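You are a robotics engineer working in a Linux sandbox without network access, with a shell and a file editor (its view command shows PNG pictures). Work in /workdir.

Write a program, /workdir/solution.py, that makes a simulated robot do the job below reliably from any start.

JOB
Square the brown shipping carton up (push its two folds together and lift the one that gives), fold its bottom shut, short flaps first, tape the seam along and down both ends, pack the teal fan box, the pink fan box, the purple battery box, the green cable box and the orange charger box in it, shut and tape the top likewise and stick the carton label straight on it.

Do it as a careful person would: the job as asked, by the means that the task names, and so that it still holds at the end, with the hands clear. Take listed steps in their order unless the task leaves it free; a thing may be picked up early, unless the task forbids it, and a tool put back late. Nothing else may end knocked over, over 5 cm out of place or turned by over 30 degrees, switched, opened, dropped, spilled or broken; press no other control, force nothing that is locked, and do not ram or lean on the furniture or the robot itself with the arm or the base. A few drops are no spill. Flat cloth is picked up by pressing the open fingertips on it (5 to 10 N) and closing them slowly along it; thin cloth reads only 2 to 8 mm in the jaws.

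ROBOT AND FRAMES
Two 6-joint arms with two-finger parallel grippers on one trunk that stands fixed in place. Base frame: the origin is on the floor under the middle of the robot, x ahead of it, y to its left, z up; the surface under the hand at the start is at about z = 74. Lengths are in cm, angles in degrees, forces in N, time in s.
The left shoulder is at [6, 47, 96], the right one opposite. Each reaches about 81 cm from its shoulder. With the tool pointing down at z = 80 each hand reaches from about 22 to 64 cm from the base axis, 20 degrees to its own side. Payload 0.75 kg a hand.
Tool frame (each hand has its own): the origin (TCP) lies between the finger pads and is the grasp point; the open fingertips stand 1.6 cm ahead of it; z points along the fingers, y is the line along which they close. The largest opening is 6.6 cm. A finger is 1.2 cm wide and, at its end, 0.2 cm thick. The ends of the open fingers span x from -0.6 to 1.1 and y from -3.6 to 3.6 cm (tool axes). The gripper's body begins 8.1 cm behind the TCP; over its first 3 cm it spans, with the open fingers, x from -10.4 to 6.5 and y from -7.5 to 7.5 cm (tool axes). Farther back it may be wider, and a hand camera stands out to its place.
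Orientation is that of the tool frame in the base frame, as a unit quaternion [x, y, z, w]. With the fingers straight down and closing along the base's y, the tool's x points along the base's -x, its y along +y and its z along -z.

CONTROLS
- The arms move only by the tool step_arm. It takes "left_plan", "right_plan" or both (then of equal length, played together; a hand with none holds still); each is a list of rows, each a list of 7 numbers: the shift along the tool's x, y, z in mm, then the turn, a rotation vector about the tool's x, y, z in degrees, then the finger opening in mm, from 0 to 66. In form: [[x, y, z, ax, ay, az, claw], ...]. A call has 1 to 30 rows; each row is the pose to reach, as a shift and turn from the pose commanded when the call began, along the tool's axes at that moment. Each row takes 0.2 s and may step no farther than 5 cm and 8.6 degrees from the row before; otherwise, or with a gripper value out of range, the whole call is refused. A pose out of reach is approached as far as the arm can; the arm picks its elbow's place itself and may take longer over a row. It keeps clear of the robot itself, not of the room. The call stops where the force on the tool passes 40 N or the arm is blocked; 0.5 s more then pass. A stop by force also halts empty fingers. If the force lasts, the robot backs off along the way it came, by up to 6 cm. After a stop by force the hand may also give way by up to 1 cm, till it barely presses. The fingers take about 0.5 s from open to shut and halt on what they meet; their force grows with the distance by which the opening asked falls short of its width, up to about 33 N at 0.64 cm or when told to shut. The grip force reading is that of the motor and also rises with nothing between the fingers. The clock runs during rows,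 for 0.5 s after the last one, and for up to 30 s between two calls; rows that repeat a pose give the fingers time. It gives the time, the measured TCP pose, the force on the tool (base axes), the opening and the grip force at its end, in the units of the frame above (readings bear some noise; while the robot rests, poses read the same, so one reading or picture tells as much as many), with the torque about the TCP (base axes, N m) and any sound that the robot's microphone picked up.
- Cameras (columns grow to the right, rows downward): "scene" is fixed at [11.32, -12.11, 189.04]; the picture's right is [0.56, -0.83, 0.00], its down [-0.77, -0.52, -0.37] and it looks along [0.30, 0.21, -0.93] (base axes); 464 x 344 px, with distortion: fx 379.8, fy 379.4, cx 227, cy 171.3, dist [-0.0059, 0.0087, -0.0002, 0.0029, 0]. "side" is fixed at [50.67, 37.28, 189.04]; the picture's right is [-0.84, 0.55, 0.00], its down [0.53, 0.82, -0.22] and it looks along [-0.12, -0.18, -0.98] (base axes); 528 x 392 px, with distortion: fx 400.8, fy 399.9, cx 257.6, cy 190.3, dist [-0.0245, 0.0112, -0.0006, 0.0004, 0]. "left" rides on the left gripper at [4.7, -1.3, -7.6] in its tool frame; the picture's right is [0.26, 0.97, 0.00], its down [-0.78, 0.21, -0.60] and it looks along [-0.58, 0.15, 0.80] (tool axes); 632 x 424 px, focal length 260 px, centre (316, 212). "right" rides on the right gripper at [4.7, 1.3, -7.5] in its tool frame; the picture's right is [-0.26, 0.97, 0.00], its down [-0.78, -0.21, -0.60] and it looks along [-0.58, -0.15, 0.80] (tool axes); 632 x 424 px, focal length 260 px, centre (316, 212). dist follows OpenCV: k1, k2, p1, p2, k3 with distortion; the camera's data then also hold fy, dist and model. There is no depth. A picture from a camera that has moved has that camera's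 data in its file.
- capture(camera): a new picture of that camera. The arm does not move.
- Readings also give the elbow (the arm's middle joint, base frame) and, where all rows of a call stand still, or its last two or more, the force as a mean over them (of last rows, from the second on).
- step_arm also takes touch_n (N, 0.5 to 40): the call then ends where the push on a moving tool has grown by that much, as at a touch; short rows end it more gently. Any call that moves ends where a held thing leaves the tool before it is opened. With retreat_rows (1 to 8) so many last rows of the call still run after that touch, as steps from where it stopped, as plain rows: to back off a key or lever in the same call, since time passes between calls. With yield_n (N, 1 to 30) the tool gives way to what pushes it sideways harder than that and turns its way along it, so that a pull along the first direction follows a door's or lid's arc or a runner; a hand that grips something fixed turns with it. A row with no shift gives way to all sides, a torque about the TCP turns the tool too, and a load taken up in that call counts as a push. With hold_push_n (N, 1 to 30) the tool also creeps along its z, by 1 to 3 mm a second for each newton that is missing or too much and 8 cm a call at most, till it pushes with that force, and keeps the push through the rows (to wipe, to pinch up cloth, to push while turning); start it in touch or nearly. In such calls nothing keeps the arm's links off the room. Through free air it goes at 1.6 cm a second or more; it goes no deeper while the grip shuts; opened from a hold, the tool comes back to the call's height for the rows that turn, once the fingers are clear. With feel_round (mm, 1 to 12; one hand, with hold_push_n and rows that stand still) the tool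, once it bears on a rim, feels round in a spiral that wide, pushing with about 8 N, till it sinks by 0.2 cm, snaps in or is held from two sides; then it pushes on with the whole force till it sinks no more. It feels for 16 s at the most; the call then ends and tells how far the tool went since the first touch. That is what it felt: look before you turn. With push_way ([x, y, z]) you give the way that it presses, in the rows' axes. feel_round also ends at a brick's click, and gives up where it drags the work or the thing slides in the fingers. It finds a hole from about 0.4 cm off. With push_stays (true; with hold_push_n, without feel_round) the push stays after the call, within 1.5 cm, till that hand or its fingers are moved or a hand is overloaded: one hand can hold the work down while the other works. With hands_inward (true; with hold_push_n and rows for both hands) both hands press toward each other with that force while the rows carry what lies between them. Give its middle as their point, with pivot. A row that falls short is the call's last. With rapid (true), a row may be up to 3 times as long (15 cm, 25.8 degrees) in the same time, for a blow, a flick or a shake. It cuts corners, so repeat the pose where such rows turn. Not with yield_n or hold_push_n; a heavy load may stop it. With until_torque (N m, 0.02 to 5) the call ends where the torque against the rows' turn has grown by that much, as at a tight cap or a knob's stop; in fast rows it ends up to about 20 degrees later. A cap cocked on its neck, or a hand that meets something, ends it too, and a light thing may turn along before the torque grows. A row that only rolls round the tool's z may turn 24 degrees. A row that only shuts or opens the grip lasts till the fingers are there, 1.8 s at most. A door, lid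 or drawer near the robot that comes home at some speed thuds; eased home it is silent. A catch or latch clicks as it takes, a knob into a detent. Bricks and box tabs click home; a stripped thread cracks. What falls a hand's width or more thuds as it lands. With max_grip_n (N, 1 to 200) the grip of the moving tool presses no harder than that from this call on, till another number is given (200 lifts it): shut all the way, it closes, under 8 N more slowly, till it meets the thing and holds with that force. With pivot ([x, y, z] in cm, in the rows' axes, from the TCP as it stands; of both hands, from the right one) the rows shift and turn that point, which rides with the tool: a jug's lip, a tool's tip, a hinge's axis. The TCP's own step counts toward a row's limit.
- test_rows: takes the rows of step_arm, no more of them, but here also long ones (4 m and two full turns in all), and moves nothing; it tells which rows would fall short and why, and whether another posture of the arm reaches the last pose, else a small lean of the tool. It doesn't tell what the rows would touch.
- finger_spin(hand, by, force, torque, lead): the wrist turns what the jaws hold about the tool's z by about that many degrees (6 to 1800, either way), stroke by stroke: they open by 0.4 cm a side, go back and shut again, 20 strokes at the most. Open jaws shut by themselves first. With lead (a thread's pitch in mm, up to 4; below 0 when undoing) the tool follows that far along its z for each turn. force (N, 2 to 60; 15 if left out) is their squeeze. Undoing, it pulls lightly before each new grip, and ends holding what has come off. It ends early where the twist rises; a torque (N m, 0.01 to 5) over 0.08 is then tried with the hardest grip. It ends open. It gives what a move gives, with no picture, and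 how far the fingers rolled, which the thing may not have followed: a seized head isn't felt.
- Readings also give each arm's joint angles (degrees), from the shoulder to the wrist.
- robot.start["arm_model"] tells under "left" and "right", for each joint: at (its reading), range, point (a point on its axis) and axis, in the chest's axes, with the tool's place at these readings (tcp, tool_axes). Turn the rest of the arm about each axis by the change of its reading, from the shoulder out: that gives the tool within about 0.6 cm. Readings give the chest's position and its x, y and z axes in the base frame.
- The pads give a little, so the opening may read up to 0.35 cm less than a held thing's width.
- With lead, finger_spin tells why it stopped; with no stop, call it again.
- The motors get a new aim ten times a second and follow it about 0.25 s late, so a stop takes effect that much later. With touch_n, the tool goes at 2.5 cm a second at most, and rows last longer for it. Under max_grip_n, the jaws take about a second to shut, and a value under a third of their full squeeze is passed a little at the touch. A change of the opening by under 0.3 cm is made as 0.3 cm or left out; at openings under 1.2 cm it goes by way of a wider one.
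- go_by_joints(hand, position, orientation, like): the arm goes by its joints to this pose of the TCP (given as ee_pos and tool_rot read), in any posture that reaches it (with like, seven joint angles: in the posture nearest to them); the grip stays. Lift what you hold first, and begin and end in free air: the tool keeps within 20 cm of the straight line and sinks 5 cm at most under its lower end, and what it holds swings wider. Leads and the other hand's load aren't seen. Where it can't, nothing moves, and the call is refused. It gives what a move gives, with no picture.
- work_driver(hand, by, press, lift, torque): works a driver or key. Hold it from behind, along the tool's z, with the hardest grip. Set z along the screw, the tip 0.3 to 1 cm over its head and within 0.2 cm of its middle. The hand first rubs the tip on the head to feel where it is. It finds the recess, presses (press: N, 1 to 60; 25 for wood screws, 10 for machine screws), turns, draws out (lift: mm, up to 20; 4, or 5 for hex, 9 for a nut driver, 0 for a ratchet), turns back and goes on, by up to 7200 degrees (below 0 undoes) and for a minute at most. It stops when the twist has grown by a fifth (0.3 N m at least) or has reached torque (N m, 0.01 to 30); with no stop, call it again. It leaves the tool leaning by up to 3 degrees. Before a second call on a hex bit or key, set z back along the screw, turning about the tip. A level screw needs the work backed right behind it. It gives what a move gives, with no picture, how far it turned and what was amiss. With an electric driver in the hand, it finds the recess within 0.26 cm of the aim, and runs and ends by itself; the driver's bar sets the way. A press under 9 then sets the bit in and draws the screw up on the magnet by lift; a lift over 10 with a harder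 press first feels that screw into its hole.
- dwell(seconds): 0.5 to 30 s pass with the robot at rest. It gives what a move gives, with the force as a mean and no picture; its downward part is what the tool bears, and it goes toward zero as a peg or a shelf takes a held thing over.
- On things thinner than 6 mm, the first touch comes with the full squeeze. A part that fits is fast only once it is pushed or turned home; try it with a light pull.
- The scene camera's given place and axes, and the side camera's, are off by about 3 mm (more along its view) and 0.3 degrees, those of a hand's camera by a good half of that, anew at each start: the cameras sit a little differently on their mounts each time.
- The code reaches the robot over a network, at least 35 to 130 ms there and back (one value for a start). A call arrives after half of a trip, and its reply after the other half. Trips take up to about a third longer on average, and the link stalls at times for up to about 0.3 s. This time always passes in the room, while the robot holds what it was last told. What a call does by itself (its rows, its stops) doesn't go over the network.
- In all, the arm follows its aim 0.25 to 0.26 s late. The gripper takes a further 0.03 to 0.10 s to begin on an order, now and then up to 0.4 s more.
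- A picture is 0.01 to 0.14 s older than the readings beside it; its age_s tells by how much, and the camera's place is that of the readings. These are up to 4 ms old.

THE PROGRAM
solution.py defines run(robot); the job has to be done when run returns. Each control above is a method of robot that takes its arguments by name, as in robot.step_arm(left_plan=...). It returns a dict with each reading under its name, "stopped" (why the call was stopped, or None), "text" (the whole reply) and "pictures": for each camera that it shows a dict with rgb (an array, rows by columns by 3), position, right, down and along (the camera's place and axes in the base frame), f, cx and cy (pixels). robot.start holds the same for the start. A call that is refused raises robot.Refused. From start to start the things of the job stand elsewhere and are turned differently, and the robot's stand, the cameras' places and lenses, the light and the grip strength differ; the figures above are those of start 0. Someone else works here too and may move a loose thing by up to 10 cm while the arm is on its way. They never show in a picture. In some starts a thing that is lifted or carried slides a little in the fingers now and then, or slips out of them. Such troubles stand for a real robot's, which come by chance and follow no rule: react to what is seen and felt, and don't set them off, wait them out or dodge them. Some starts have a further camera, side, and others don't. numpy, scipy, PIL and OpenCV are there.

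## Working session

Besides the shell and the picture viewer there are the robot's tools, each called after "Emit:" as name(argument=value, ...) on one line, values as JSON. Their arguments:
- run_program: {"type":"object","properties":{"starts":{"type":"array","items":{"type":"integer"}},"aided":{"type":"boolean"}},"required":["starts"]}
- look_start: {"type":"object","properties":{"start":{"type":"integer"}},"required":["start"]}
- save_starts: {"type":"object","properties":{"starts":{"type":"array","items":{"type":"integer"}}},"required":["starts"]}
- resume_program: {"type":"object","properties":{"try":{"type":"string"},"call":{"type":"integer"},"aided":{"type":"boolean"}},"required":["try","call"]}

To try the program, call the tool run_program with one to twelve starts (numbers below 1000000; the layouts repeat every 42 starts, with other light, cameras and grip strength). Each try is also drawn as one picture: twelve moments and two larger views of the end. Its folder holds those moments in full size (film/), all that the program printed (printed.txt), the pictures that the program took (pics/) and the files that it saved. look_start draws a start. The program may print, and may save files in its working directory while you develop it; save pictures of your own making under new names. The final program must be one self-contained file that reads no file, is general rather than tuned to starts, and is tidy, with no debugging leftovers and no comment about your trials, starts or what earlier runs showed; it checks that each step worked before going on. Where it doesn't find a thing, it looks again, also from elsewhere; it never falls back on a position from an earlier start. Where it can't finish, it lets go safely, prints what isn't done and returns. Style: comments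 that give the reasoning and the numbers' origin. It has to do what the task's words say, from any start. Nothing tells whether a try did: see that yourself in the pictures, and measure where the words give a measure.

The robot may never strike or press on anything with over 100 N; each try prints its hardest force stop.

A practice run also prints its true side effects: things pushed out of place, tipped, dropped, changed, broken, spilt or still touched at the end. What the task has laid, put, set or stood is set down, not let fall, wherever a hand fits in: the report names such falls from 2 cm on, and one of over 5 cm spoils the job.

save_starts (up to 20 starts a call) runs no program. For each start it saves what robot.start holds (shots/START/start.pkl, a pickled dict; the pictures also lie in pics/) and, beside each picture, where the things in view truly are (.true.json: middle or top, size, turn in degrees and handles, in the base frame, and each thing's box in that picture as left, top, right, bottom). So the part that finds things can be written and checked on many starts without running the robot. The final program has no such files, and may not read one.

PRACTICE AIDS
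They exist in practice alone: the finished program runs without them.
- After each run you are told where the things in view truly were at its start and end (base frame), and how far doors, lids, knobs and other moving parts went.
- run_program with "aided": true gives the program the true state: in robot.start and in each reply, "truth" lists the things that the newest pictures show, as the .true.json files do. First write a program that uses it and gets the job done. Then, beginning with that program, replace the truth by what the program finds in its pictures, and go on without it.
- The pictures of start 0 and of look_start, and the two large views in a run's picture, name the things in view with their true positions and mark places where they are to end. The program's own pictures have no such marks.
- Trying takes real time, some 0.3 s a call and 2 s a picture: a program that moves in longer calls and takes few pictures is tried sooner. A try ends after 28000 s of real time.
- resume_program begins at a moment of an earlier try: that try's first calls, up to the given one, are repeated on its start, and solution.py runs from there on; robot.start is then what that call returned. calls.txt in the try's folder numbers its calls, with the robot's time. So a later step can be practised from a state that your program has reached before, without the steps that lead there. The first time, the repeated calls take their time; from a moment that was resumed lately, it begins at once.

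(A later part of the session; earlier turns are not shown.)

View /workdir/tmp/scene.png

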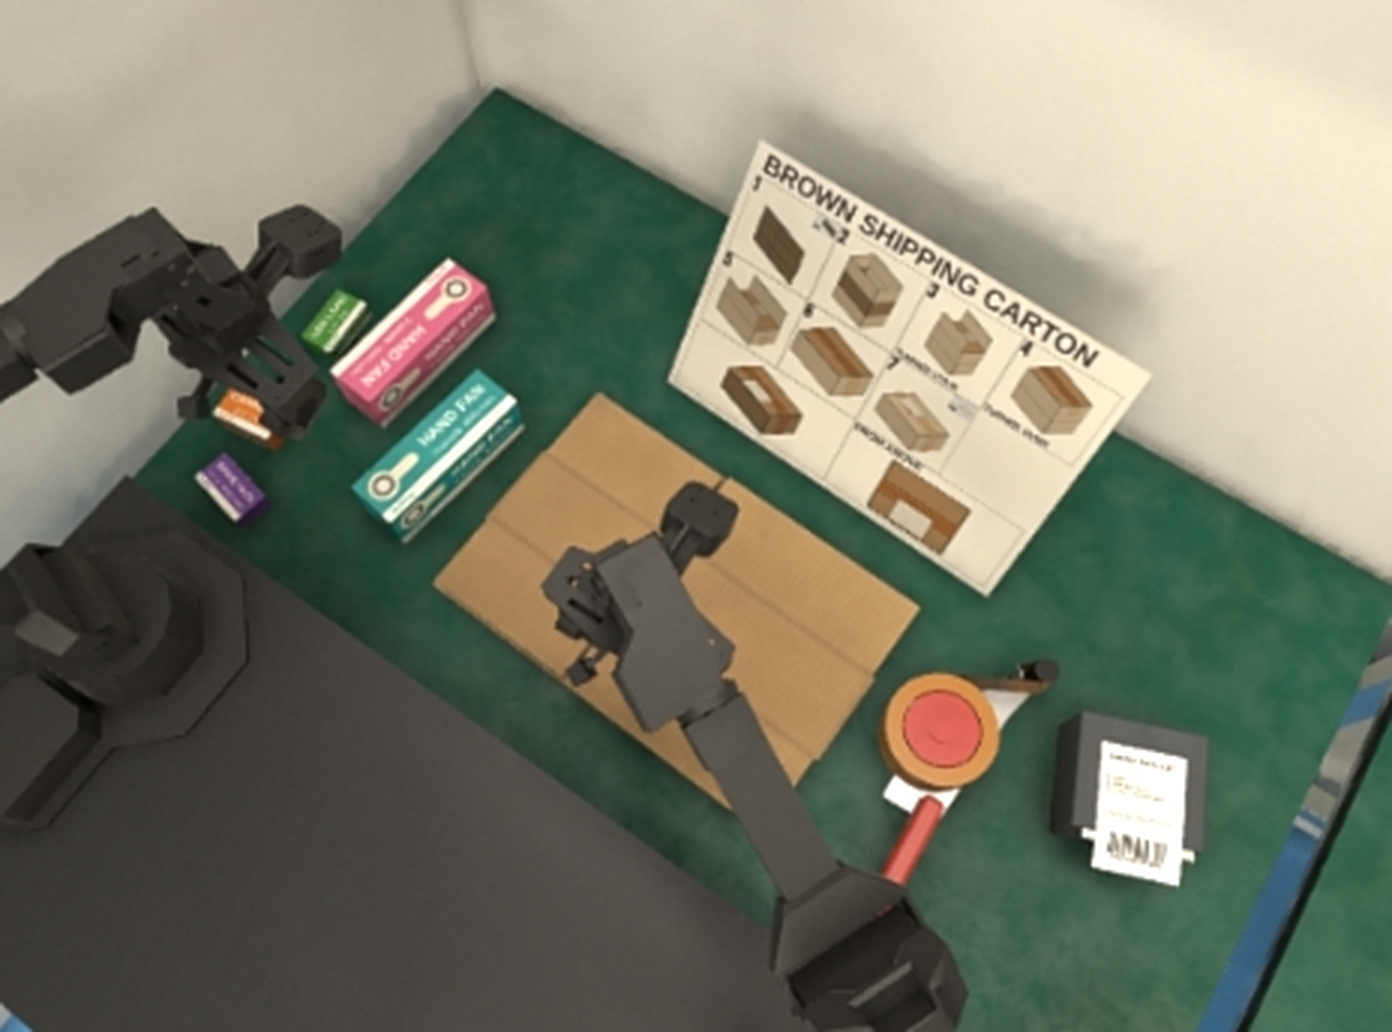

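View /workdir/tmp/side.png

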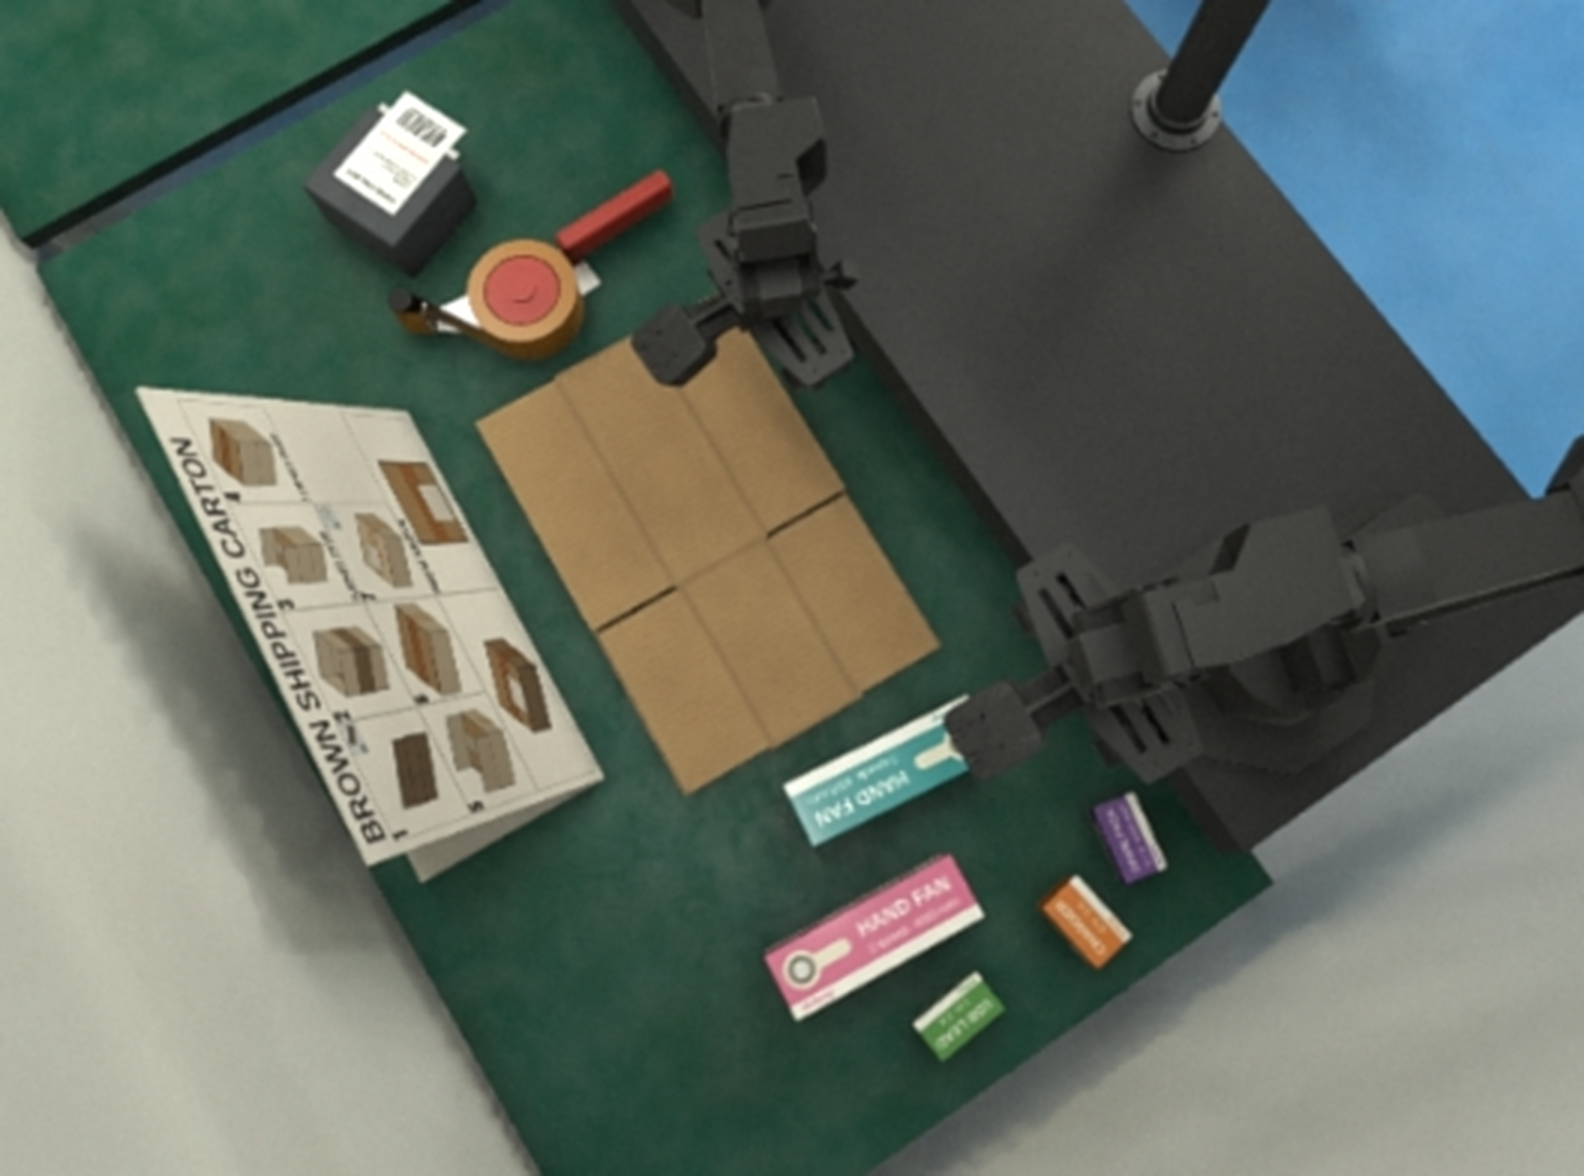

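```bash
cd /workdir; cat > tmp/mont.py <<'E'
import sys
from PIL import Image, ImageDraw
def mont(files,out,cols,labels=None,scale=1):
    ims=[Image.open(f).convert('RGB') for f in files]
    if scale!=1: ims=[i.resize((int(i.width*scale),int(i.height*scale)),Image.LANCZOS) for i in ims]
    w=max(i.width for i in ims);h=max(i.height for i in ims)
    rows=(len(ims)+cols-1)//cols
    M=Image.new('RGB',(w*cols,h*rows))
    d=ImageDraw.Draw(M)
    for k,i in enumerate(ims):
        M.paste(i,((k%cols)*w,(k//cols)*h))
        d.text(((k%cols)*w+3,(k//cols)*h+3),str(labels[k] if labels else files[k].split('/')[-1]),fill=(255,255,0))
    M.save(out)
if __name__=='__main__':
    mont(sys.argv[3:],sys.argv[1],int(sys.argv[2]))
E
python3 -c "
import sys; sys.path.insert(0,'tmp')
from mont import mont
mont([f'shots/{s}/pics/000_scene.png' for s in range(1,13)],'tmp/m1.png',4,list(range(1,13)))
mont([f'shots/{s}/pics/000_side.png' for s in [6,9,13,19,28,30,11,36,41]],'tmp/m2.png',3,[6,9,13,19,28,30,11,36,41])
"; cat shots/11/pics/000_side.true.json; for s in 1 2 3 4 5 30; do cat shots/$s/pics/000_scene.json; echo; cat shots/$s/pics/000_side.json; echo; done
```

```text
{"time_s": 0.0, "things": [{"name": "brown shipping carton", "centre": [41.9, 15.3, 74.2], "size": [25.0, 10.1, 0.4], "yaw": -101.0, "tilt": 0, "foot_top_z": [74.0, 74.3]}, {"name": "teal fan box", "centre": [59.6, 37.5, 77.3], "size": [18.4, 5.9, 6.6], "yaw": -23.0, "tilt": 0, "foot_top_z": [74.0, 80.6], "box": [109, 128, 149, 208]}, {"name": "brown shipping carton inside", "top": [37.5, 16.1, 83.3], "size": [23.8, 16.8], "yaw": -101.0}, {"name": "pink fan box", "centre": [41.0, 41.1, 77.3], "size": [18.4, 5.9, 6.6], "yaw": 59.0, "tilt": 0, "foot_top_z": [74.0, 80.6], "box": [90, 223, 181, 265]}, {"name": "purple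 battery box", "centre": [26.9, 34.5, 75.2], "size": [7.2, 4.0, 2.4], "yaw": 20.0, "tilt": 0, "foot_top_z": [74.0, 76.4], "box": [167, 273, 201, 310]}, {"name": "green cable box", "centre": [27.2, 53.1, 75.2], "size": [7.2, 4.0, 2.4], "yaw": -20.0, "tilt": 0, "foot_top_z": [74.0, 76.4], "box": [92, 303, 116, 337]}, {"name": "orange charger box", "centre": [28.0, 43.0, 75.7], "size": [7.0, 4.2, 3.4], "yaw": 32.0, "tilt": 0, "foot_top_z": [74.0, 77.4], "box": [128, 282, 166, 318]}, {"name": "carton label", "centre": [60.7, -38.0, 81.5], "size": [7.6, 11.4, 0.0], "yaw": -88.0, "tilt": 0, "foot_top_z": [81.4, 81.6], "box": [387, 39, 434, 84]}, {"name": "label feeder", "centre": [63.3, -37.9, 77.7], "size": [12.0, 11.8, 7.5], "yaw": -88.0, "tilt": 0, "foot_top_z": [74.0, 81.5], "box": [369, 29, 435, 92]}, {"name": "red tape gun", "centre": [44.9, -23.6, 76.9], "size": [30.7, 12.5, 5.8], "yaw": 1.0, "tilt": 0, "foot_top_z": [74.0, 79.8], "handles": [[35.6, -25.5, 76.9]], "box": [350, 77, 422, 193]}, {"name": "brown shipping carton left bottom flap", "centre": [33.5, 20.5, 74.9], "handles": [[29.2, 18.4, 75.0]], "moves": "turns", "axis": [-0.19, -0.98, 0.03], "pivot": [37.9, 19.6, 74.9], "now": 0.0, "shut_open": [90.0, 0.0], "box": [193, 219, 272, 270]}, {"name": "brown shipping carton left wall", "centre": [42.5, 18.7, 74.9], "moves": "turns", "axis": [-0.98, 0.19, 0.0], "pivot": [40.8, 9.9, 75.0], "now": 2.0, "shut_open": [90.0, 0.0], "box": [187, 183, 267, 233]}, {"name": "brown shipping carton front bottom flap", "centre": [32.4, 17.1, 74.2], "handles": [[29.5, 21.8, 74.2]], "moves": "turns", "axis": [0.19, 0.98, 0.0], "pivot": [36.9, 16.3, 74.2], "now": 0.0, "shut_open": [90.0, 0.0], "box": [198, 222, 302, 271]}, {"name": "brown shipping carton left top flap", "centre": [51.6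, 16.9, 74.9], "handles": [[55.3, 16.2, 74.9]], "moves": "turns", "axis": [0.19, 0.98, -0.03], "pivot": [47.1, 17.8, 74.9], "now": 0.0, "shut_open": [90.0, 0.0], "box": [185, 150, 258, 195]}, {"name": "wide plug", "centre": [46.8, -79.4, 74.4], "size": [1.6, 0.9, 4.2], "yaw": -90.0, "tilt": 90, "foot_top_z": [74.0, 74.9]}]}{"position": [2.11, -118.75, 121.12], "right": [0.9154, -0.4026, 0.0], "down": [-0.0954, -0.2169, -0.9715], "along": [0.3911, 0.8893, -0.237], "f": 465.2, "cx": 227.0, "cy": 171.3, "fy": 464.6, "dist": [-0.0059, 0.0087, -0.0002, 0.0029, 0], "model": "radial", "age_s": 0.036}
{"position": [-2.12, -10.57, 219.02], "right": [0.2781, -0.9606, 0.0], "down": [-0.886, -0.2565, -0.3863], "along": [0.3711, 0.1074, -0.9224], "f": 520.7, "cx": 257.6, "cy": 190.3, "fy": 519.4, "dist": [-0.0245, 0.0112, -0.0006, 0.0004, 0], "model": "radial", "age_s": 0.04}
{"position": [-34.6, -92.25, 145.86], "right": [0.756, -0.6546, 0.0], "down": [-0.2667, -0.308, -0.9132], "along": [0.5978, 0.6904, -0.4074], "f": 465.2, "cx": 227.0, "cy": 171.3, "fy": 464.6, "dist": [-0.0059, 0.0087, -0.0002, 0.0029, 0], "model": "radial", "age_s": 0.033}
{"position": [17.74, -9.2, 186.82], "right": [0.5412, -0.8409, 0.0], "down": [-0.7953, -0.5118, -0.3249], "along": [0.2732, 0.1758, -0.9457], "f": 440.6, "cx": 257.6, "cy": 190.3, "fy": 439.5, "dist": [-0.0245, 0.0112, -0.0006, 0.0004, 0], "model": "radial", "age_s": 0.046}
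{"position": [69.86, -84.82, 109.7], "right": [0.955, 0.2966, 0.0], "down": [0.082, -0.2639, -0.9611], "along": [-0.2851, 0.9178, -0.2763], "f": 464.1, "cx": 227.0, "cy": 171.3, "fy": 463.5, "dist": [-0.0059, 0.0087, -0.0002, 0.0029, 0], "model": "radial", "age_s": 0.072}
{"position": [13.6, 38.94, 183.75], "right": [-0.6068, -0.7949, 0.0], "down": [-0.752, 0.5741, -0.324], "along": [0.2575, -0.1966, -0.9461], "f": 416.3, "cx": 257.6, "cy": 190.3, "fy": 415.4, "dist": [-0.0245, 0.0112, -0.0006, 0.0004, 0], "model": "radial", "age_s": 0.088}
{"position": [-13.54, -73.65, 127.16], "right": [0.807, -0.5906, 0.0], "down": [-0.2267, -0.3098, -0.9234], "along": [0.5453, 0.7451, -0.3839], "f": 406.5, "cx": 227.0, "cy": 171.3, "fy": 406.0, "dist": [-0.0059, 0.0087, -0.0002, 0.0029, 0], "model": "radial", "age_s": 0.126}
{"position": [2.15, 10.55, 187.16], "right": [-0.0117, -0.9999, 0.0], "down": [-0.9553, 0.0112, -0.2955], "along": [0.2955, -0.0035, -0.9553], "f": 449.3, "cx": 257.6, "cy": 190.3, "fy": 448.2, "dist": [-0.0245, 0.0112, -0.0006, 0.0004, 0], "model": "radial", "age_s": 0.126}
{"position": [29.56, -118.89, 138.07], "right": [0.997, -0.0777, 0.0], "down": [-0.0301, -0.3869, -0.9216], "along": [0.0716, 0.9189, -0.3881], "f": 465.2, "cx": 227.0, "cy": 171.3, "fy": 464.6, "dist": [-0.0059, 0.0087, -0.0002, 0.0029, 0], "model": "radial", "age_s": 0.116}
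{"position": [3.71, 5.77, 186.11], "right": [0.1162, -0.9932, 0.0], "down": [-0.9347, -0.1094, -0.338], "along": [0.3358, 0.0393, -0.9411], "f": 431.8, "cx": 257.6, "cy": 190.3, "fy": 430.7, "dist": [-0.0245, 0.0112, -0.0006, 0.0004, 0], "model": "radial", "age_s": 0.062}
{"position": [34.68, -114.39, 119.96], "right": [0.9902, -0.1397, 0.0], "down": [-0.0347, -0.2461, -0.9686], "along": [0.1353, 0.9591, -0.2485], "f": 465.2, "cx": 227.0, "cy": 171.3, "fy": 464.6, "dist": [-0.0059, 0.0087, -0.0002, 0.0029, 0], "model": "radial", "age_s": 0.024}
{"position": [27.81, 1.6, 186.86], "right": [0.5191, -0.8547, 0.0], "down": [-0.8142, -0.4945, -0.3044], "along": [0.2602, 0.158, -0.9525], "f": 410.7, "cx": 257.6, "cy": 190.3, "fy": 409.8, "dist": [-0.0245, 0.0112, -0.0006, 0.0004, 0], "model": "radial", "age_s": 0.044}
```

View /workdir/tmp/m1.png

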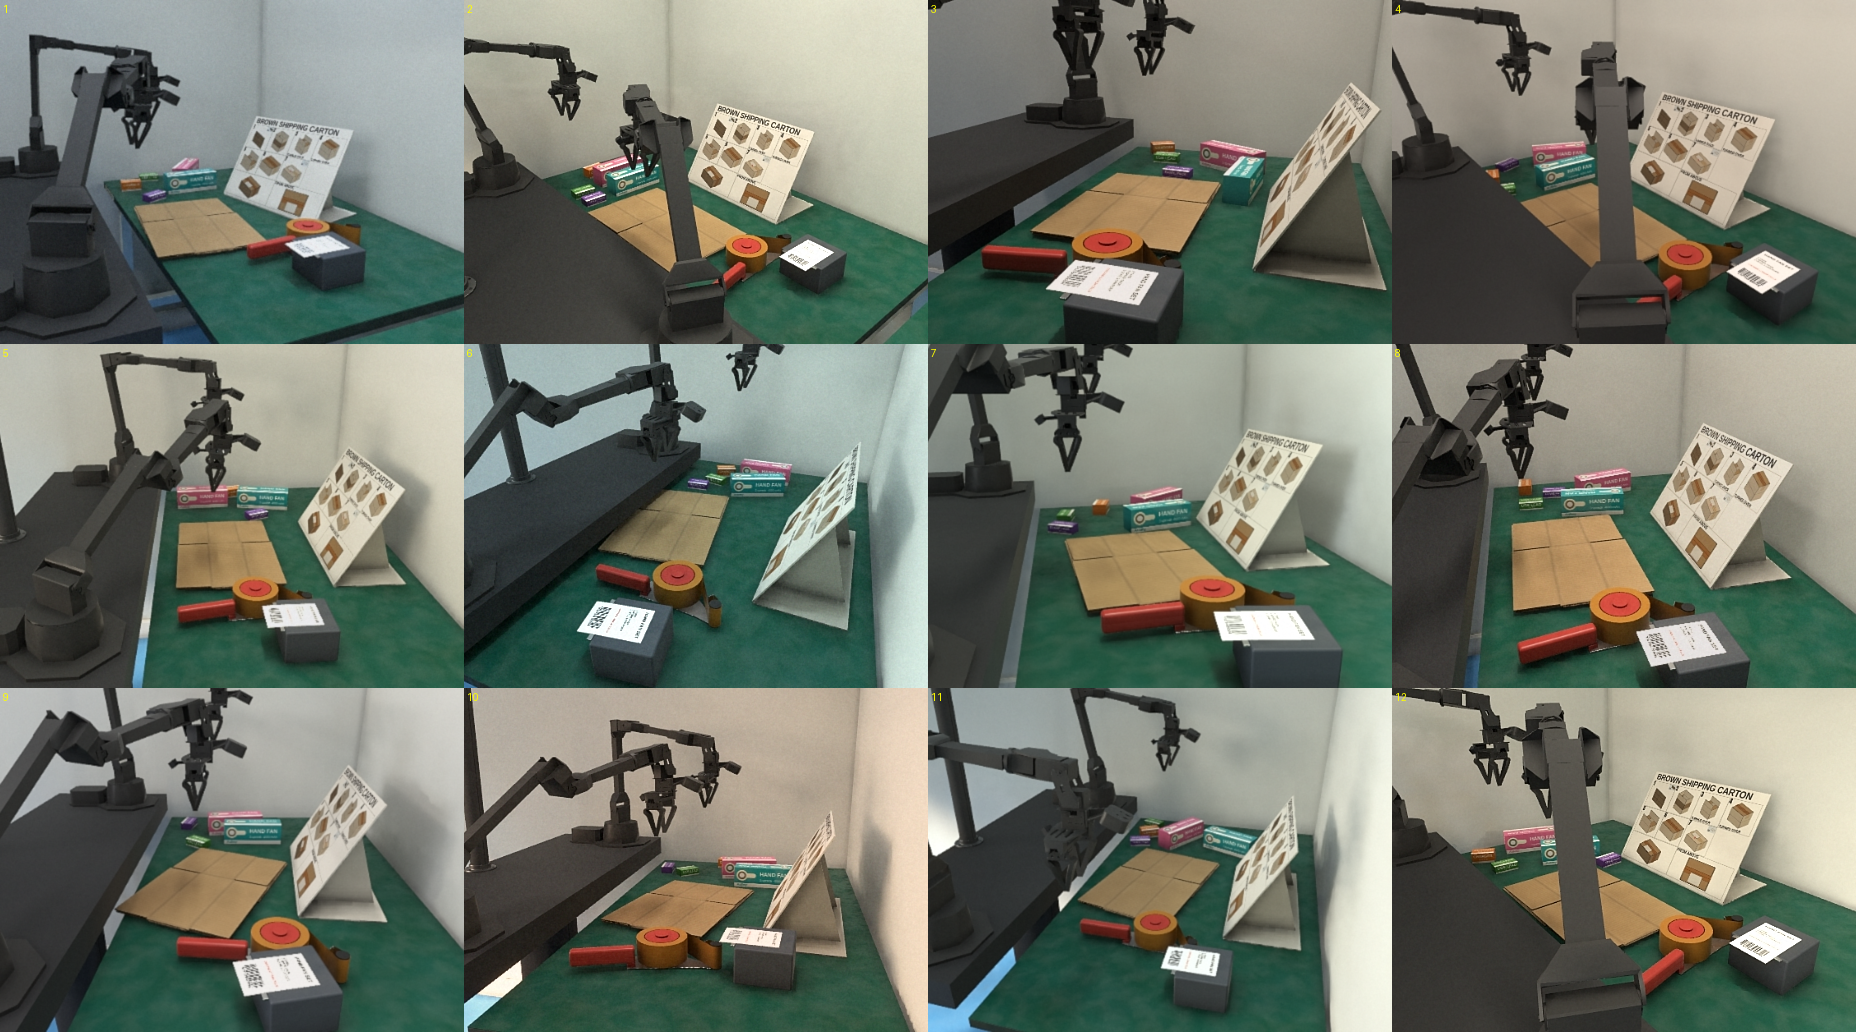

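View /workdir/tmp/m2.png

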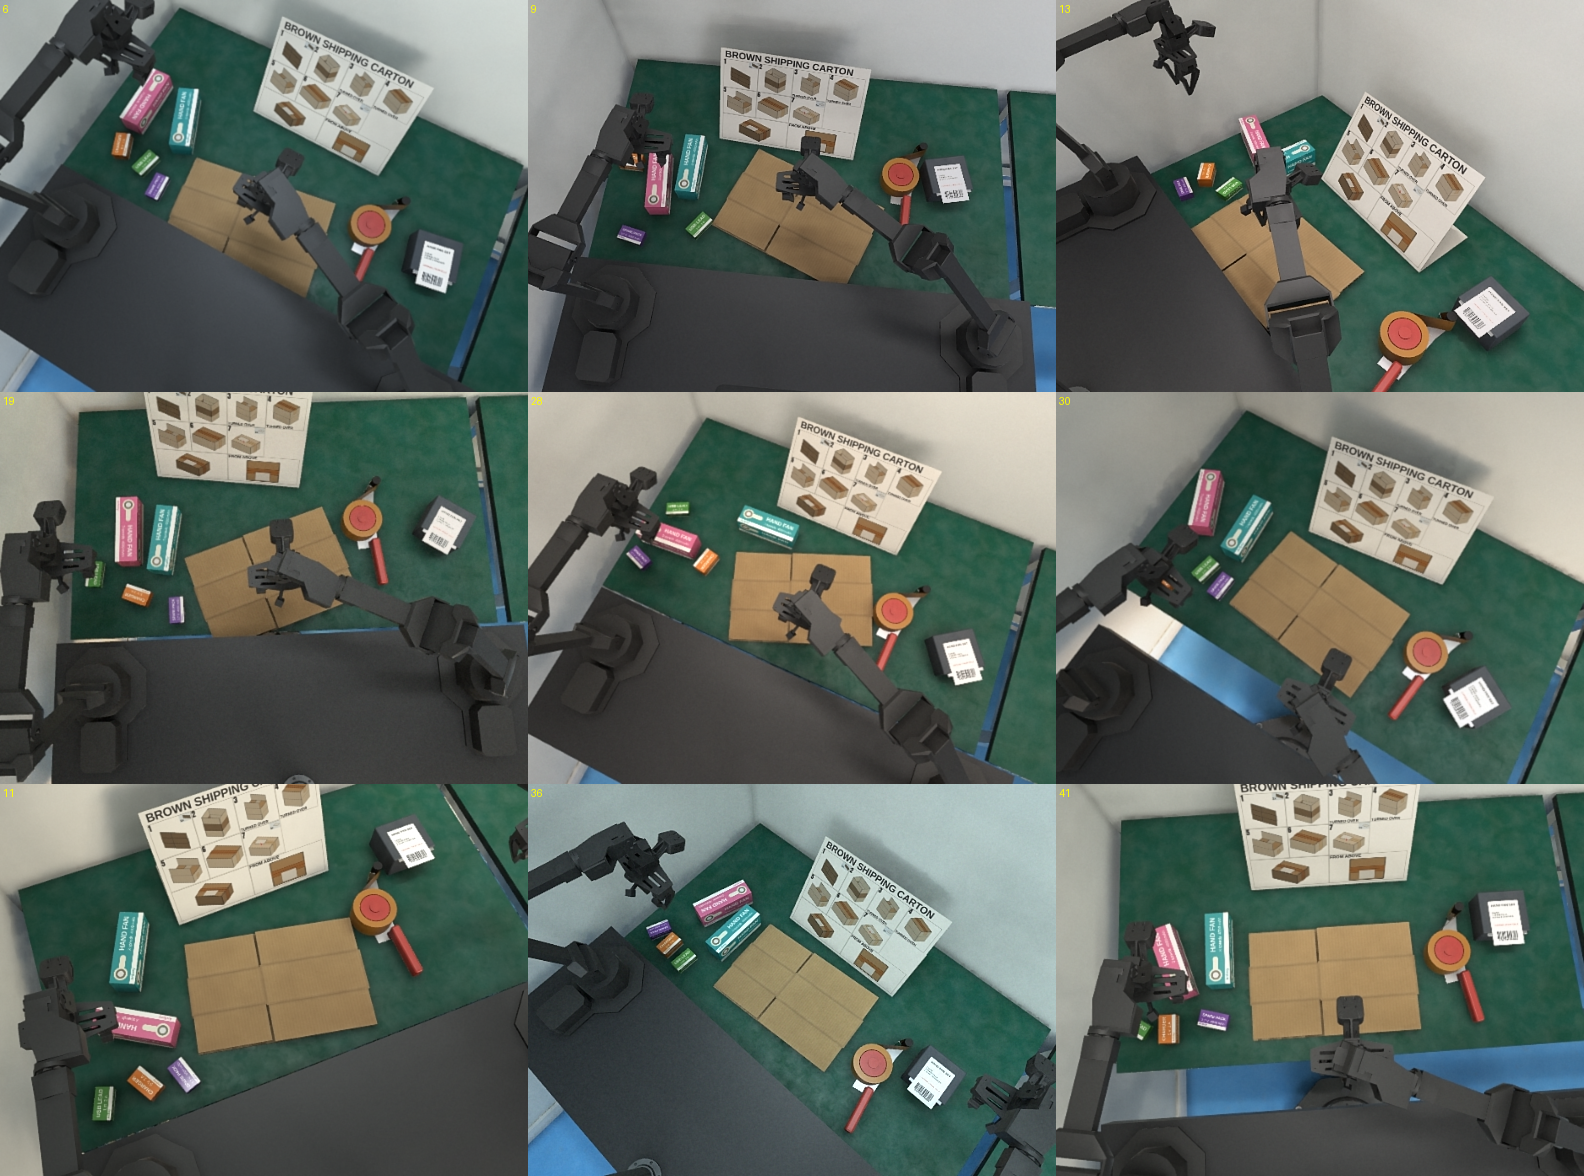

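```bash
cd /workdir; cat > lib0.py <<'E'
import numpy as np, time
from scipy.spatial.transform import Rotation as Rot
from PIL import Image
def unit(v):
    v=np.array(v,float); return v/np.linalg.norm(v)
def frame(z,x=None,y=None):
    z=unit(z)
    if x is not None:
        x=np.array(x,float); x=unit(x-z*(x@z)); y=np.cross(z,x)
    else:
        y=np.array(y,float); y=unit(y-z*(y@z)); x=np.cross(y,z)
    return np.column_stack([x,y,z])
class Bot:
    def __init__(s,robot):
        s.r=robot; s.last=robot.start; s.cmd={}; s.claw={}
        for h in ('left','right'):
            s.cmd[h]=s.pose(h); s.claw[h]=s.last[h+'_opening']*10
    def pose(s,h):
        return np.array(s.last[h+'_ee_pos'],float),Rot.from_quat(s.last[h+'_tool_rot']).as_matrix()
    def move(s,goals,step=4.0,turn=8.0,**kw):
        n=1
        for h,(p,R,c) in goals.items():
            p0,R0=s.cmd[h]
            n=max(n,int(np.ceil(np.linalg.norm(np.array(p)-p0)/step)),int(np.ceil(np.degrees(Rot.from_matrix(R0.T@R).magnitude())/turn)))
        plans={}
        for h,(p,R,c) in goals.items():
            p0,R0=s.cmd[h]
            d=R0.T@(np.array(p)-p0)*10; w=np.degrees(Rot.from_matrix(R0.T@R).as_rotvec())
            plans[h+'_plan']=[[*map(float,d*k/n),*map(float,w*k/n),float(c)] for k in range(1,n+1)]
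        t=time.time()
        s.last=s.r.step_arm(**plans,**kw)
        for h,(p,R,c) in goals.items():
            s.cmd[h]=(np.array(p,float),R); s.claw[h]=c
            q,Q=s.pose(h)
            print(h,'err',(q-p).round(2),np.degrees(Rot.from_matrix(Q@R.T).as_rotvec()).round(1),'F',s.last[h+'_ft_force'],'stop',s.last['stopped'],'rows',n,'real',round(time.time()-t,2))
        return s.last
E
cat > solution.py <<'E'
import sys,os,time
print(os.getcwd(),os.listdir('.'),sys.path)
sys.path.insert(0,'/workdir')
from lib0 import *
def look(b,h,cam,target,up=(1,0,0)):
    # tool pose that puts the hand camera at cam, looking at target
    s=1 if h=='right' else -1
    C=np.column_stack([[-0.26*s,0.97,0],[-0.78,-0.21*s,-0.6],[-0.58,-0.15*s,0.8]])
    u,_,vt=np.linalg.svd(C); C=u@vt
    W=frame(np.array(target,float)-cam,y=up)
    R=W@C.T
    p=np.array(cam)-R@np.array([4.7,1.3*s,-7.5])
    return p,R
def run(robot):
    b=Bot(robot)
    print([k for k in robot.start], dir(robot))
    D=frame([0,0,-1],y=[0,1,0])
    r=b.move({'right':([30,-15,100],D,66)})
    print(r['text']); print(list(r['pictures']), [k for k in r])
    t=time.time(); r=robot.capture(camera='right'); print('cap',time.time()-t, r['text'],list(r))
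    r=b.move({'right':([30,-24,88],D,66)})
    robot.capture(camera='right')
    r=b.move({'right':([42,-24,86],D,66)})
    robot.capture(camera='right')
    r=b.move({'right':([38,-36,92],D,66)})
    robot.capture(camera='right')
    r=b.move({'right':([42,-20,102],frame([0.3,0.3,-1],y=[0,1,0]),66)})
    r=b.move({'right':([50,-3,100],frame([0.8,0.3,-1],y=[0,1,0]),66)})
    robot.capture(camera='right')
    r=b.move({'right':([50,3,95],frame([1,0.5,-1],y=[0,1,0]),66)})
    robot.capture(camera='right')
    print(robot.test_rows(right_plan=[[0,0,300,0,0,0,66]]))
    r=robot.dwell(seconds=1); print(r)
E
```

```text
(no output)
```

Emit:
run_program(starts=[0], aided=true)

```text
start 0: the program ran to its end; ended at 12 s after 15 calls; force stops 0; side effects: none; picture: runs/004_start0/film.png
truly, at the start (base frame, cm): brown shipping carton middle [40.9, 17.8, 74.2], turned -93.0 degrees; teal fan box middle [38.7, 37.8, 77.3], turned -7.0 degrees; brown shipping carton inside top [36.4, 18.0, 83.3], turned -93.0 degrees; pink fan box middle [48.0, 48.9, 77.3], turned 175.0 degrees; purple battery box middle [23.4, 54.9, 75.2], turned -101.0 degrees; green cable box middle [45.5, 59.1, 75.2], turned 5.0 degrees; orange charger box middle [31.3, 58.6, 75.7], turned -82.0 degrees; carton label middle [45.5, -39.3, 81.5], turned -68.0 degrees; brown shipping carton back bottom flap middle [30.4, 0.3, 75.2], turned to 0.0 degrees (shut 90.0, open 0.0); brown shipping carton back wall middle [40.0, -0.2, 75.2], turned to 178.0 degrees (shut 90.0, open 0.0); brown shipping carton front bottom flap middle [31.3, 18.2, 74.2], turned to 0.0 degrees (shut 90.0, open 0.0); brown shipping carton left bottom flap middle [31.8, 21.7, 74.9], turned to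 0.0 degrees (shut 90.0, open 0.0); brown shipping carton back top flap middle [49.6, -0.7, 75.2], turned to 0.0 degrees (shut 90.0, open 0.0); brown shipping carton left wall middle [41.1, 21.3, 74.9], turned to 2.0 degrees (shut 90.0, open 0.0); brown shipping carton front top flap middle [50.5, 17.3, 74.2], turned to 0.0 degrees (shut 90.0, open 0.0); red tape gun middle [39.1, -21.9, 76.9], turned 2.0 degrees
truly, at the end (base frame, cm): brown shipping carton middle [40.9, 17.8, 74.2], turned -93.0 degrees; teal fan box middle [38.7, 37.8, 77.3], turned -7.0 degrees; brown shipping carton inside top [36.4, 18.0, 83.3], turned -93.0 degrees; pink fan box middle [48.0, 48.9, 77.3], turned 175.0 degrees; purple battery box middle [23.4, 54.9, 75.2], turned -101.0 degrees; green cable box middle [45.5, 59.1, 75.2], turned 5.0 degrees; orange charger box middle [31.3, 58.6, 75.7], turned -82.0 degrees; carton label middle [45.5, -39.3, 81.5], turned -68.0 degrees; brown shipping carton back top flap middle [49.6, -0.7, 75.2], turned to 0.0 degrees (shut 90.0, open 0.0); brown shipping carton back wall middle [40.0, -0.2, 75.2], turned to 178.0 degrees (shut 90.0, open 0.0); carton leaflet middle [69.5, 2.2, 87.3], turned -93.0 degrees; brown shipping carton front top flap middle [50.5, 17.3, 74.2], turned to 0.0 degrees (shut 90.0, open 0.0); brown shipping carton left top flap middle [50.3, 20.8, 74.9], turned to 0.0 degrees (shut 90.0, open 0.0); brown shipping carton back bottom flap middle [30.4, 0.3, 75.2], turned to 0.0 degrees (shut 90.0, open 0.0); brown shipping carton left wall middle [41.1, 21.3, 74.9], turned to 2.0 degrees (shut 90.0, open 0.0); red tape gun middle [39.1, -21.9, 76.9], turned 2.0 degrees
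truly, parts that move: brown shipping carton back bottom flap turns from 90 (shut) to 0 (open) degrees: 0 at the start, 0 to 0 on the way, 0 at the end; brown shipping carton back wall turns from 90 (shut) to 0 (open) degrees: 178 at the start, 178 to 178 on the way, 178 at the end; brown shipping carton front bottom flap turns from 90 (shut) to 0 (open) degrees: 0 at the start, 0 to 0 on the way, 0 at the end; brown shipping carton left bottom flap turns from 90 (shut) to 0 (open) degrees: 0 at the start, 0 to 0 on the way, 0 at the end; brown shipping carton back top flap turns from 90 (shut) to 0 (open) degrees: 0 at the start, 0 to 0 on the way, 0 at the end; brown shipping carton left wall turns from 90 (shut) to 0 (open) degrees: 2 at the start, 2 to 2 on the way, 2 at the end; brown shipping carton front top flap turns from 90 (shut) to 0 (open) degrees: 0 at the start, 0 to 0 on the way, 0 at the end; brown shipping carton right bottom flap turns from 90 (shut) to 0 (open) degrees: -0 at the start, -0 to -0 on the way, -0 at the end
ntre': [38.7, 37.8, 77.3], 'size': [18.4, 5.9, 6.6], 'yaw': -7.0, 'tilt': 0, 'foot_top_z': [74.0, 80.6]}, {'name': 'brown shipping carton inside', 'top': [36.4, 18.0, 83.3], 'size': [23.8, 16.8], 'yaw': -93.0}, {'name': 'pink fan box', 'centre': [48.0, 48.9, 77.3], 'size': [18.4, 5.9, 6.6], 'yaw': 175.0, 'tilt': 0, 'foot_top_z': [74.0, 80.6]}, {'name': 'purple battery box', 'centre': [23.4, 54.9, 75.2], 'size': [7.2, 4.0, 2.4], 'yaw': -101.0, 'tilt': 0, 'foot_top_z': [74.0, 76.4]}, {'name': 'green cable box', 'centre': [45.5, 59.1, 75.2], 'size': [7.2, 4.0, 2.4], 'yaw': 5.0, 'tilt': 0, 'foot_top_z': [74.0, 76.4]}, {'name': 'orange charger box', 'centre': [31.3, 58.6, 75.7], 'size': [7.0, 4.2, 3.4], 'yaw': -82.0, 'tilt': 0, 'foot_top_z':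 [74.0, 77.4]}, {'name': 'carton label', 'centre': [45.5, -39.3, 81.5], 'size': [7.6, 11.4, 0.0], 'yaw': -68.0, 'tilt': 0, 'foot_top_z': [81.4, 81.6]}, {'name': 'brown shipping carton back top flap', 'centre': [49.6, -0.7, 75.2], 'handles': [[53.4, -0.9, 75.2]], 'moves': 'turns', 'axis': [0.05, 1.0, 0.0], 'pivot': [45.1, -0.5, 75.2], 'now': 0.0, 'shut_open': [90.0, 0.0]}, {'name': 'brown shipping carton back wall', 'centre': [40.0, -0.2, 75.2], 'moves': 'turns', 'axis': [-1.0, 0.05, 0.0], 'pivot': [39.4, -12.7, 75.0], 'now': 178.0, 'shut_open': [90.0, 0.0]}, {'name': 'carton leaflet', 'centre': [69.5, 2.2, 87.3], 'size': [42.0, 19.3, 26.5], 'yaw': -93.0, 'tilt': 0, 'foot_top_z': [74.0, 100.5]}, {'name': 'brown shipping carton front top flap', 'centre': [50.5, 17.3, 74.2], 'handles': [[54.2, 17.1, 74.2]], 'moves': 'turns', 'axis': [-0.05, -1.0, 0.0], 'pivot': [46.0, 17.5, 74.2], 'now': 0.0, 'shut_open': [90.0, 0.0]}, {'name': 'brown shipping carton left top flap', 'centre': [50.3, 20.8, 74.9], 'handles': [[54.0, 20.6, 74.9]], 'moves': 'turns', 'axis': [0.05, 1.0, -0.03], 'pivot': [45.7, 21.0, 74.9], 'now': 0.0, 'shut_open': [90.0, 0.0]}, {'name': 'brown shipping carton back bottom flap', 'centre': [30.4, 0.3, 75.2], 'handles': [[26.5, -3.6, 75.2]], 'moves': 'turns', 'axis': [-0.05, -1.0, 0.0], 'pivot': [34.9, 0.0, 75.2], 'now': 0.0, 'shut_open': [90.0, 0.0]}, {'name': 'brown shipping carton left wall', 'centre': [41.1, 21.3, 74.9], 'moves': 'turns', 'axis': [-1.0, 0.05, 0.0], 'pivot': [40.6, 12.3, 75.0], 'now': 2.0, 'shut_open': [90.0, 0.0]}, {'name': 'red tape gun', 'centre': [39.1, -21.9, 76.9], 'size': [30.7, 12.5, 5.8], 'yaw': 2.0, 'tilt': 0, 'foot_top_z': [74.0, 79.8], 'handles': [[29.8, -24.0, 76.9]]}], 'pictures': {}}
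```

```bash
cd /workdir; ls -R runs | head -80; cut -c1-600 runs/004_start0/printed.txt | head -90; cat runs/004_start0/calls.txt | cut -c1-300
```

```text
runs:
004_start0

runs/004_start0:
calls.txt
film
film.png
pics
printed.txt
solution.py

runs/004_start0/film:
00_0s.png
01_0s.png
02_6s.png
03_6s.png
04_6s.png
05_6s.png
06_12s.png
07_12s.png
08_12s.png
09_12s.png
10_12s.png
11_12s.png

runs/004_start0/pics:
000_left.json
000_left.png
000_right.json
000_right.png
000_scene.json
000_scene.png
000_side.json
000_side.png
002_right.json
002_right.png
004_right.json
004_right.png
006_right.json
006_right.png
009_right.json
009_right.png
012_right.json
012_right.png
014_right.json
014_right.png
['stopped', 'text', 'clock', 'left_ee_pos', 'left_tool_rot', 'left_ft_force', 'left_moment', 'left_opening', 'left_grasp_force', 'left_joint angles', 'left_elbow', 'right_ee_pos', 'right_tool_rot', 'right_ft_force', 'right_moment', 'right_opening', 'right_grasp_force', 'right_joint angles', 'right_elbow', 'chest position', 'chest axes', 'truth', 'pictures', 'arm_model'] ['Refused', '__class__', '__delattr__', '__dict__', '__dir__', '__doc__', '__eq__', '__firstlineno__', '__format__', '__ge__', '__getattr__', '__getattribute__', '__getstate__', '__gt__', '__hash__', '__init__', '__init_subclas
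right err [-0.02 -0.02 -0.31] [ 0.   0.3 -0.2] F [3.4, 3.5, 1.0] stop None rows 5 real 0.89
clock: 1.8
left_ee_pos: [27.74, 39.42, 106.65]
left_tool_rot: [0.001, 1.0, 0.001, -0.005]
left_ft_force: [0.5, 1.0, 0.5]
left_moment: [-0.01, 0.06, -0.01]
left_opening: 6.6
left_grasp_force: 0.1
left_joint angles: [19.1, -24.0, 0.0, 112.5, 0.1, 92.2, 19.0]
left_elbow: [-0.4, 49.19, 125.81]
right_ee_pos: [29.98, -15.02, 99.69]
right_tool_rot: [0.002, 1.0, 0.0, -0.003]
right_ft_force: [3.4, 3.5, 1.0]
right_moment: [-0.1, 0.04, 0.0]
right_opening: 6.6
right_grasp_force: 0.0
right_joint angles: [53.0, 8.8, 0.0, 90.9, 0.3, 80.5, 53.1]
right_elbow: [12.3, -38.59, 124.69]
right joints allow a turn about the tool's z of: [120.0, -220.0]
chest position: [0.01, 0.01, 96.0]
chest axes: [[1.0, 0.0, 0.0], [0.0, 1.0, 0.0], [0.0, 0.0, 1.0]]
[] ['stopped', 'text', 'clock', 'left_ee_pos', 'left_tool_rot', 'left_ft_force', 'left_moment', 'left_opening', 'left_grasp_force', 'left_joint angles', 'left_elbow', 'right_ee_pos', 'right_tool_rot', 'right_ft_force', 'right_moment', 'right_opening', 'right_grasp_force', 'right_joint angles', 'right_elbow', "right joints allow a turn about the tool's z of", 'chest position', 'chest axes', 'truth', 'pictures']
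cap 0.59401535987854 taken ['stopped', 'text', 'taken', 'truth', 'pictures']
right err [-0.07  0.12  0.08] [ 0.6  0.1 -0.1] F [1.8, 2.5, 0.2] stop None rows 4 real 0.73
right err [-0.46 -0.06  0.04] [ 0.9  0.1 -0.1] F [-4.2, -2.4, 0.7] stop None rows 4 real 1.02
right err [ 0.07  0.13 -0.52] [ 0.9  0.3 -0.1] F [5.0, 1.1, -0.8] stop None rows 4 real 0.92
right err [-0.44 -0.46 -0.05] [0.4 0.5 0.3] F [-3.4, -2.1, -1.0] stop None rows 5 real 0.98
right err [-0.3  -0.15  0.07] [0.6 0.5 0. ] F [-4.3, -6.3, -1.2] stop None rows 5 real 0.87
right err [-0.34 -0.17  0.06] [ 0.   0.9 -0.3] F [-3.9, -4.9, 0.8] stop None rows 2 real 0.61
{'stopped': None, 'text': 'right hand would fall short: row 1 (row 1: joint 2 at its end (1 is at the shoulder); short by 19.1 cm and 0.0 degrees; no clear posture reaches the last pose from here)', 'right hand would fall short': 'row 1 (row 1: joint 2 at its end (1 is at the shoulder); short by 19.1 cm and 0.0 degrees; no clear posture reaches the last pose from here)', 'truth': [{'name': 'brown shipping carton', 'centre': [40.9, 17.8, 74.2], 'size': [25.0, 10.1, 0.4], 'yaw': -93.0, 'tilt': 0, 'foot_top_z': [74.0, 74.3]}, {'name': 'teal fan box', 'centre': [38.7, 37.8, 77.3], 'size': [18.4, 5
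{'stopped': None, 'text': 'clock: 12.3\nleft_ee_pos: [27.75, 39.42, 106.64]\nleft_tool_rot: [0.001, 1.0, 0.002, -0.005]\nleft_ft_force: [0.1, 0.2, -0.4]\nleft_mean force: [-0.52, 0.08, 0.1]\nleft_moment: [-0.01, 0.02, -0.01]\nleft_opening: 6.6\nleft_grasp_force: 0.0\nleft_joint angles: [19.1, -24.0, 0.0, 112.5, 0.1, 92.2, 19.0]\nleft_elbow: [-0.4, 49.19, 125.81]\nright_ee_pos: [49.74, 2.88, 95.08]\nright_tool_rot: [-0.062, 0.913, 0.158, 0.372]\nright_ft_force: [-3.3, -5.1, -0.2]\nright_mean force: [-3.83, -5.3, 0.38]\nright_moment: [-0.04, 0.05, -0.07]\nright_opening: 6.6\nright_grasp_force: 0
1 1.8 s step_arm
2 1.8 s capture
3 3.2 s step_arm
4 3.3 s capture
5 4.7 s step_arm
6 4.7 s capture
7 6.1 s step_arm
8 6.2 s capture
9 7.8 s step_arm
10 9.5 s step_arm
11 9.6 s capture
12 10.6 s step_arm
13 10.7 s capture
14 10.8 s test_rows
15 12.3 s dwell
```

View /workdir/runs/004_start0/film.png

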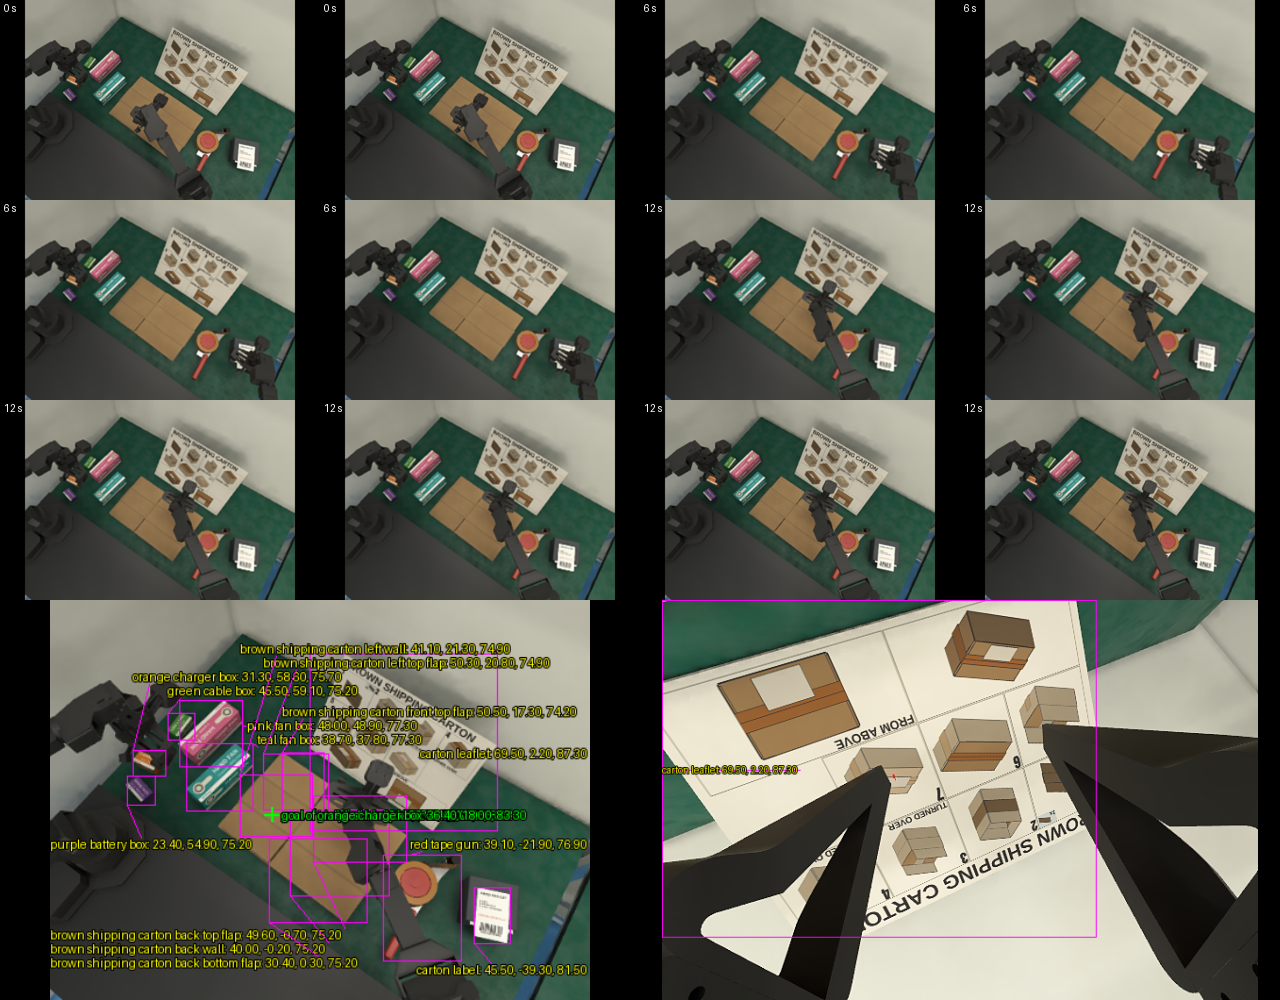

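```bash
cd /workdir; python3 -c "
import sys; sys.path.insert(0,'tmp')
from mont import mont
mont([f'runs/004_start0/pics/{s:03d}_right.png' for s in [2,4,6,9,12,14]],'tmp/m1.png',2,scale=1.4)
"
```

```text
(no output)
```

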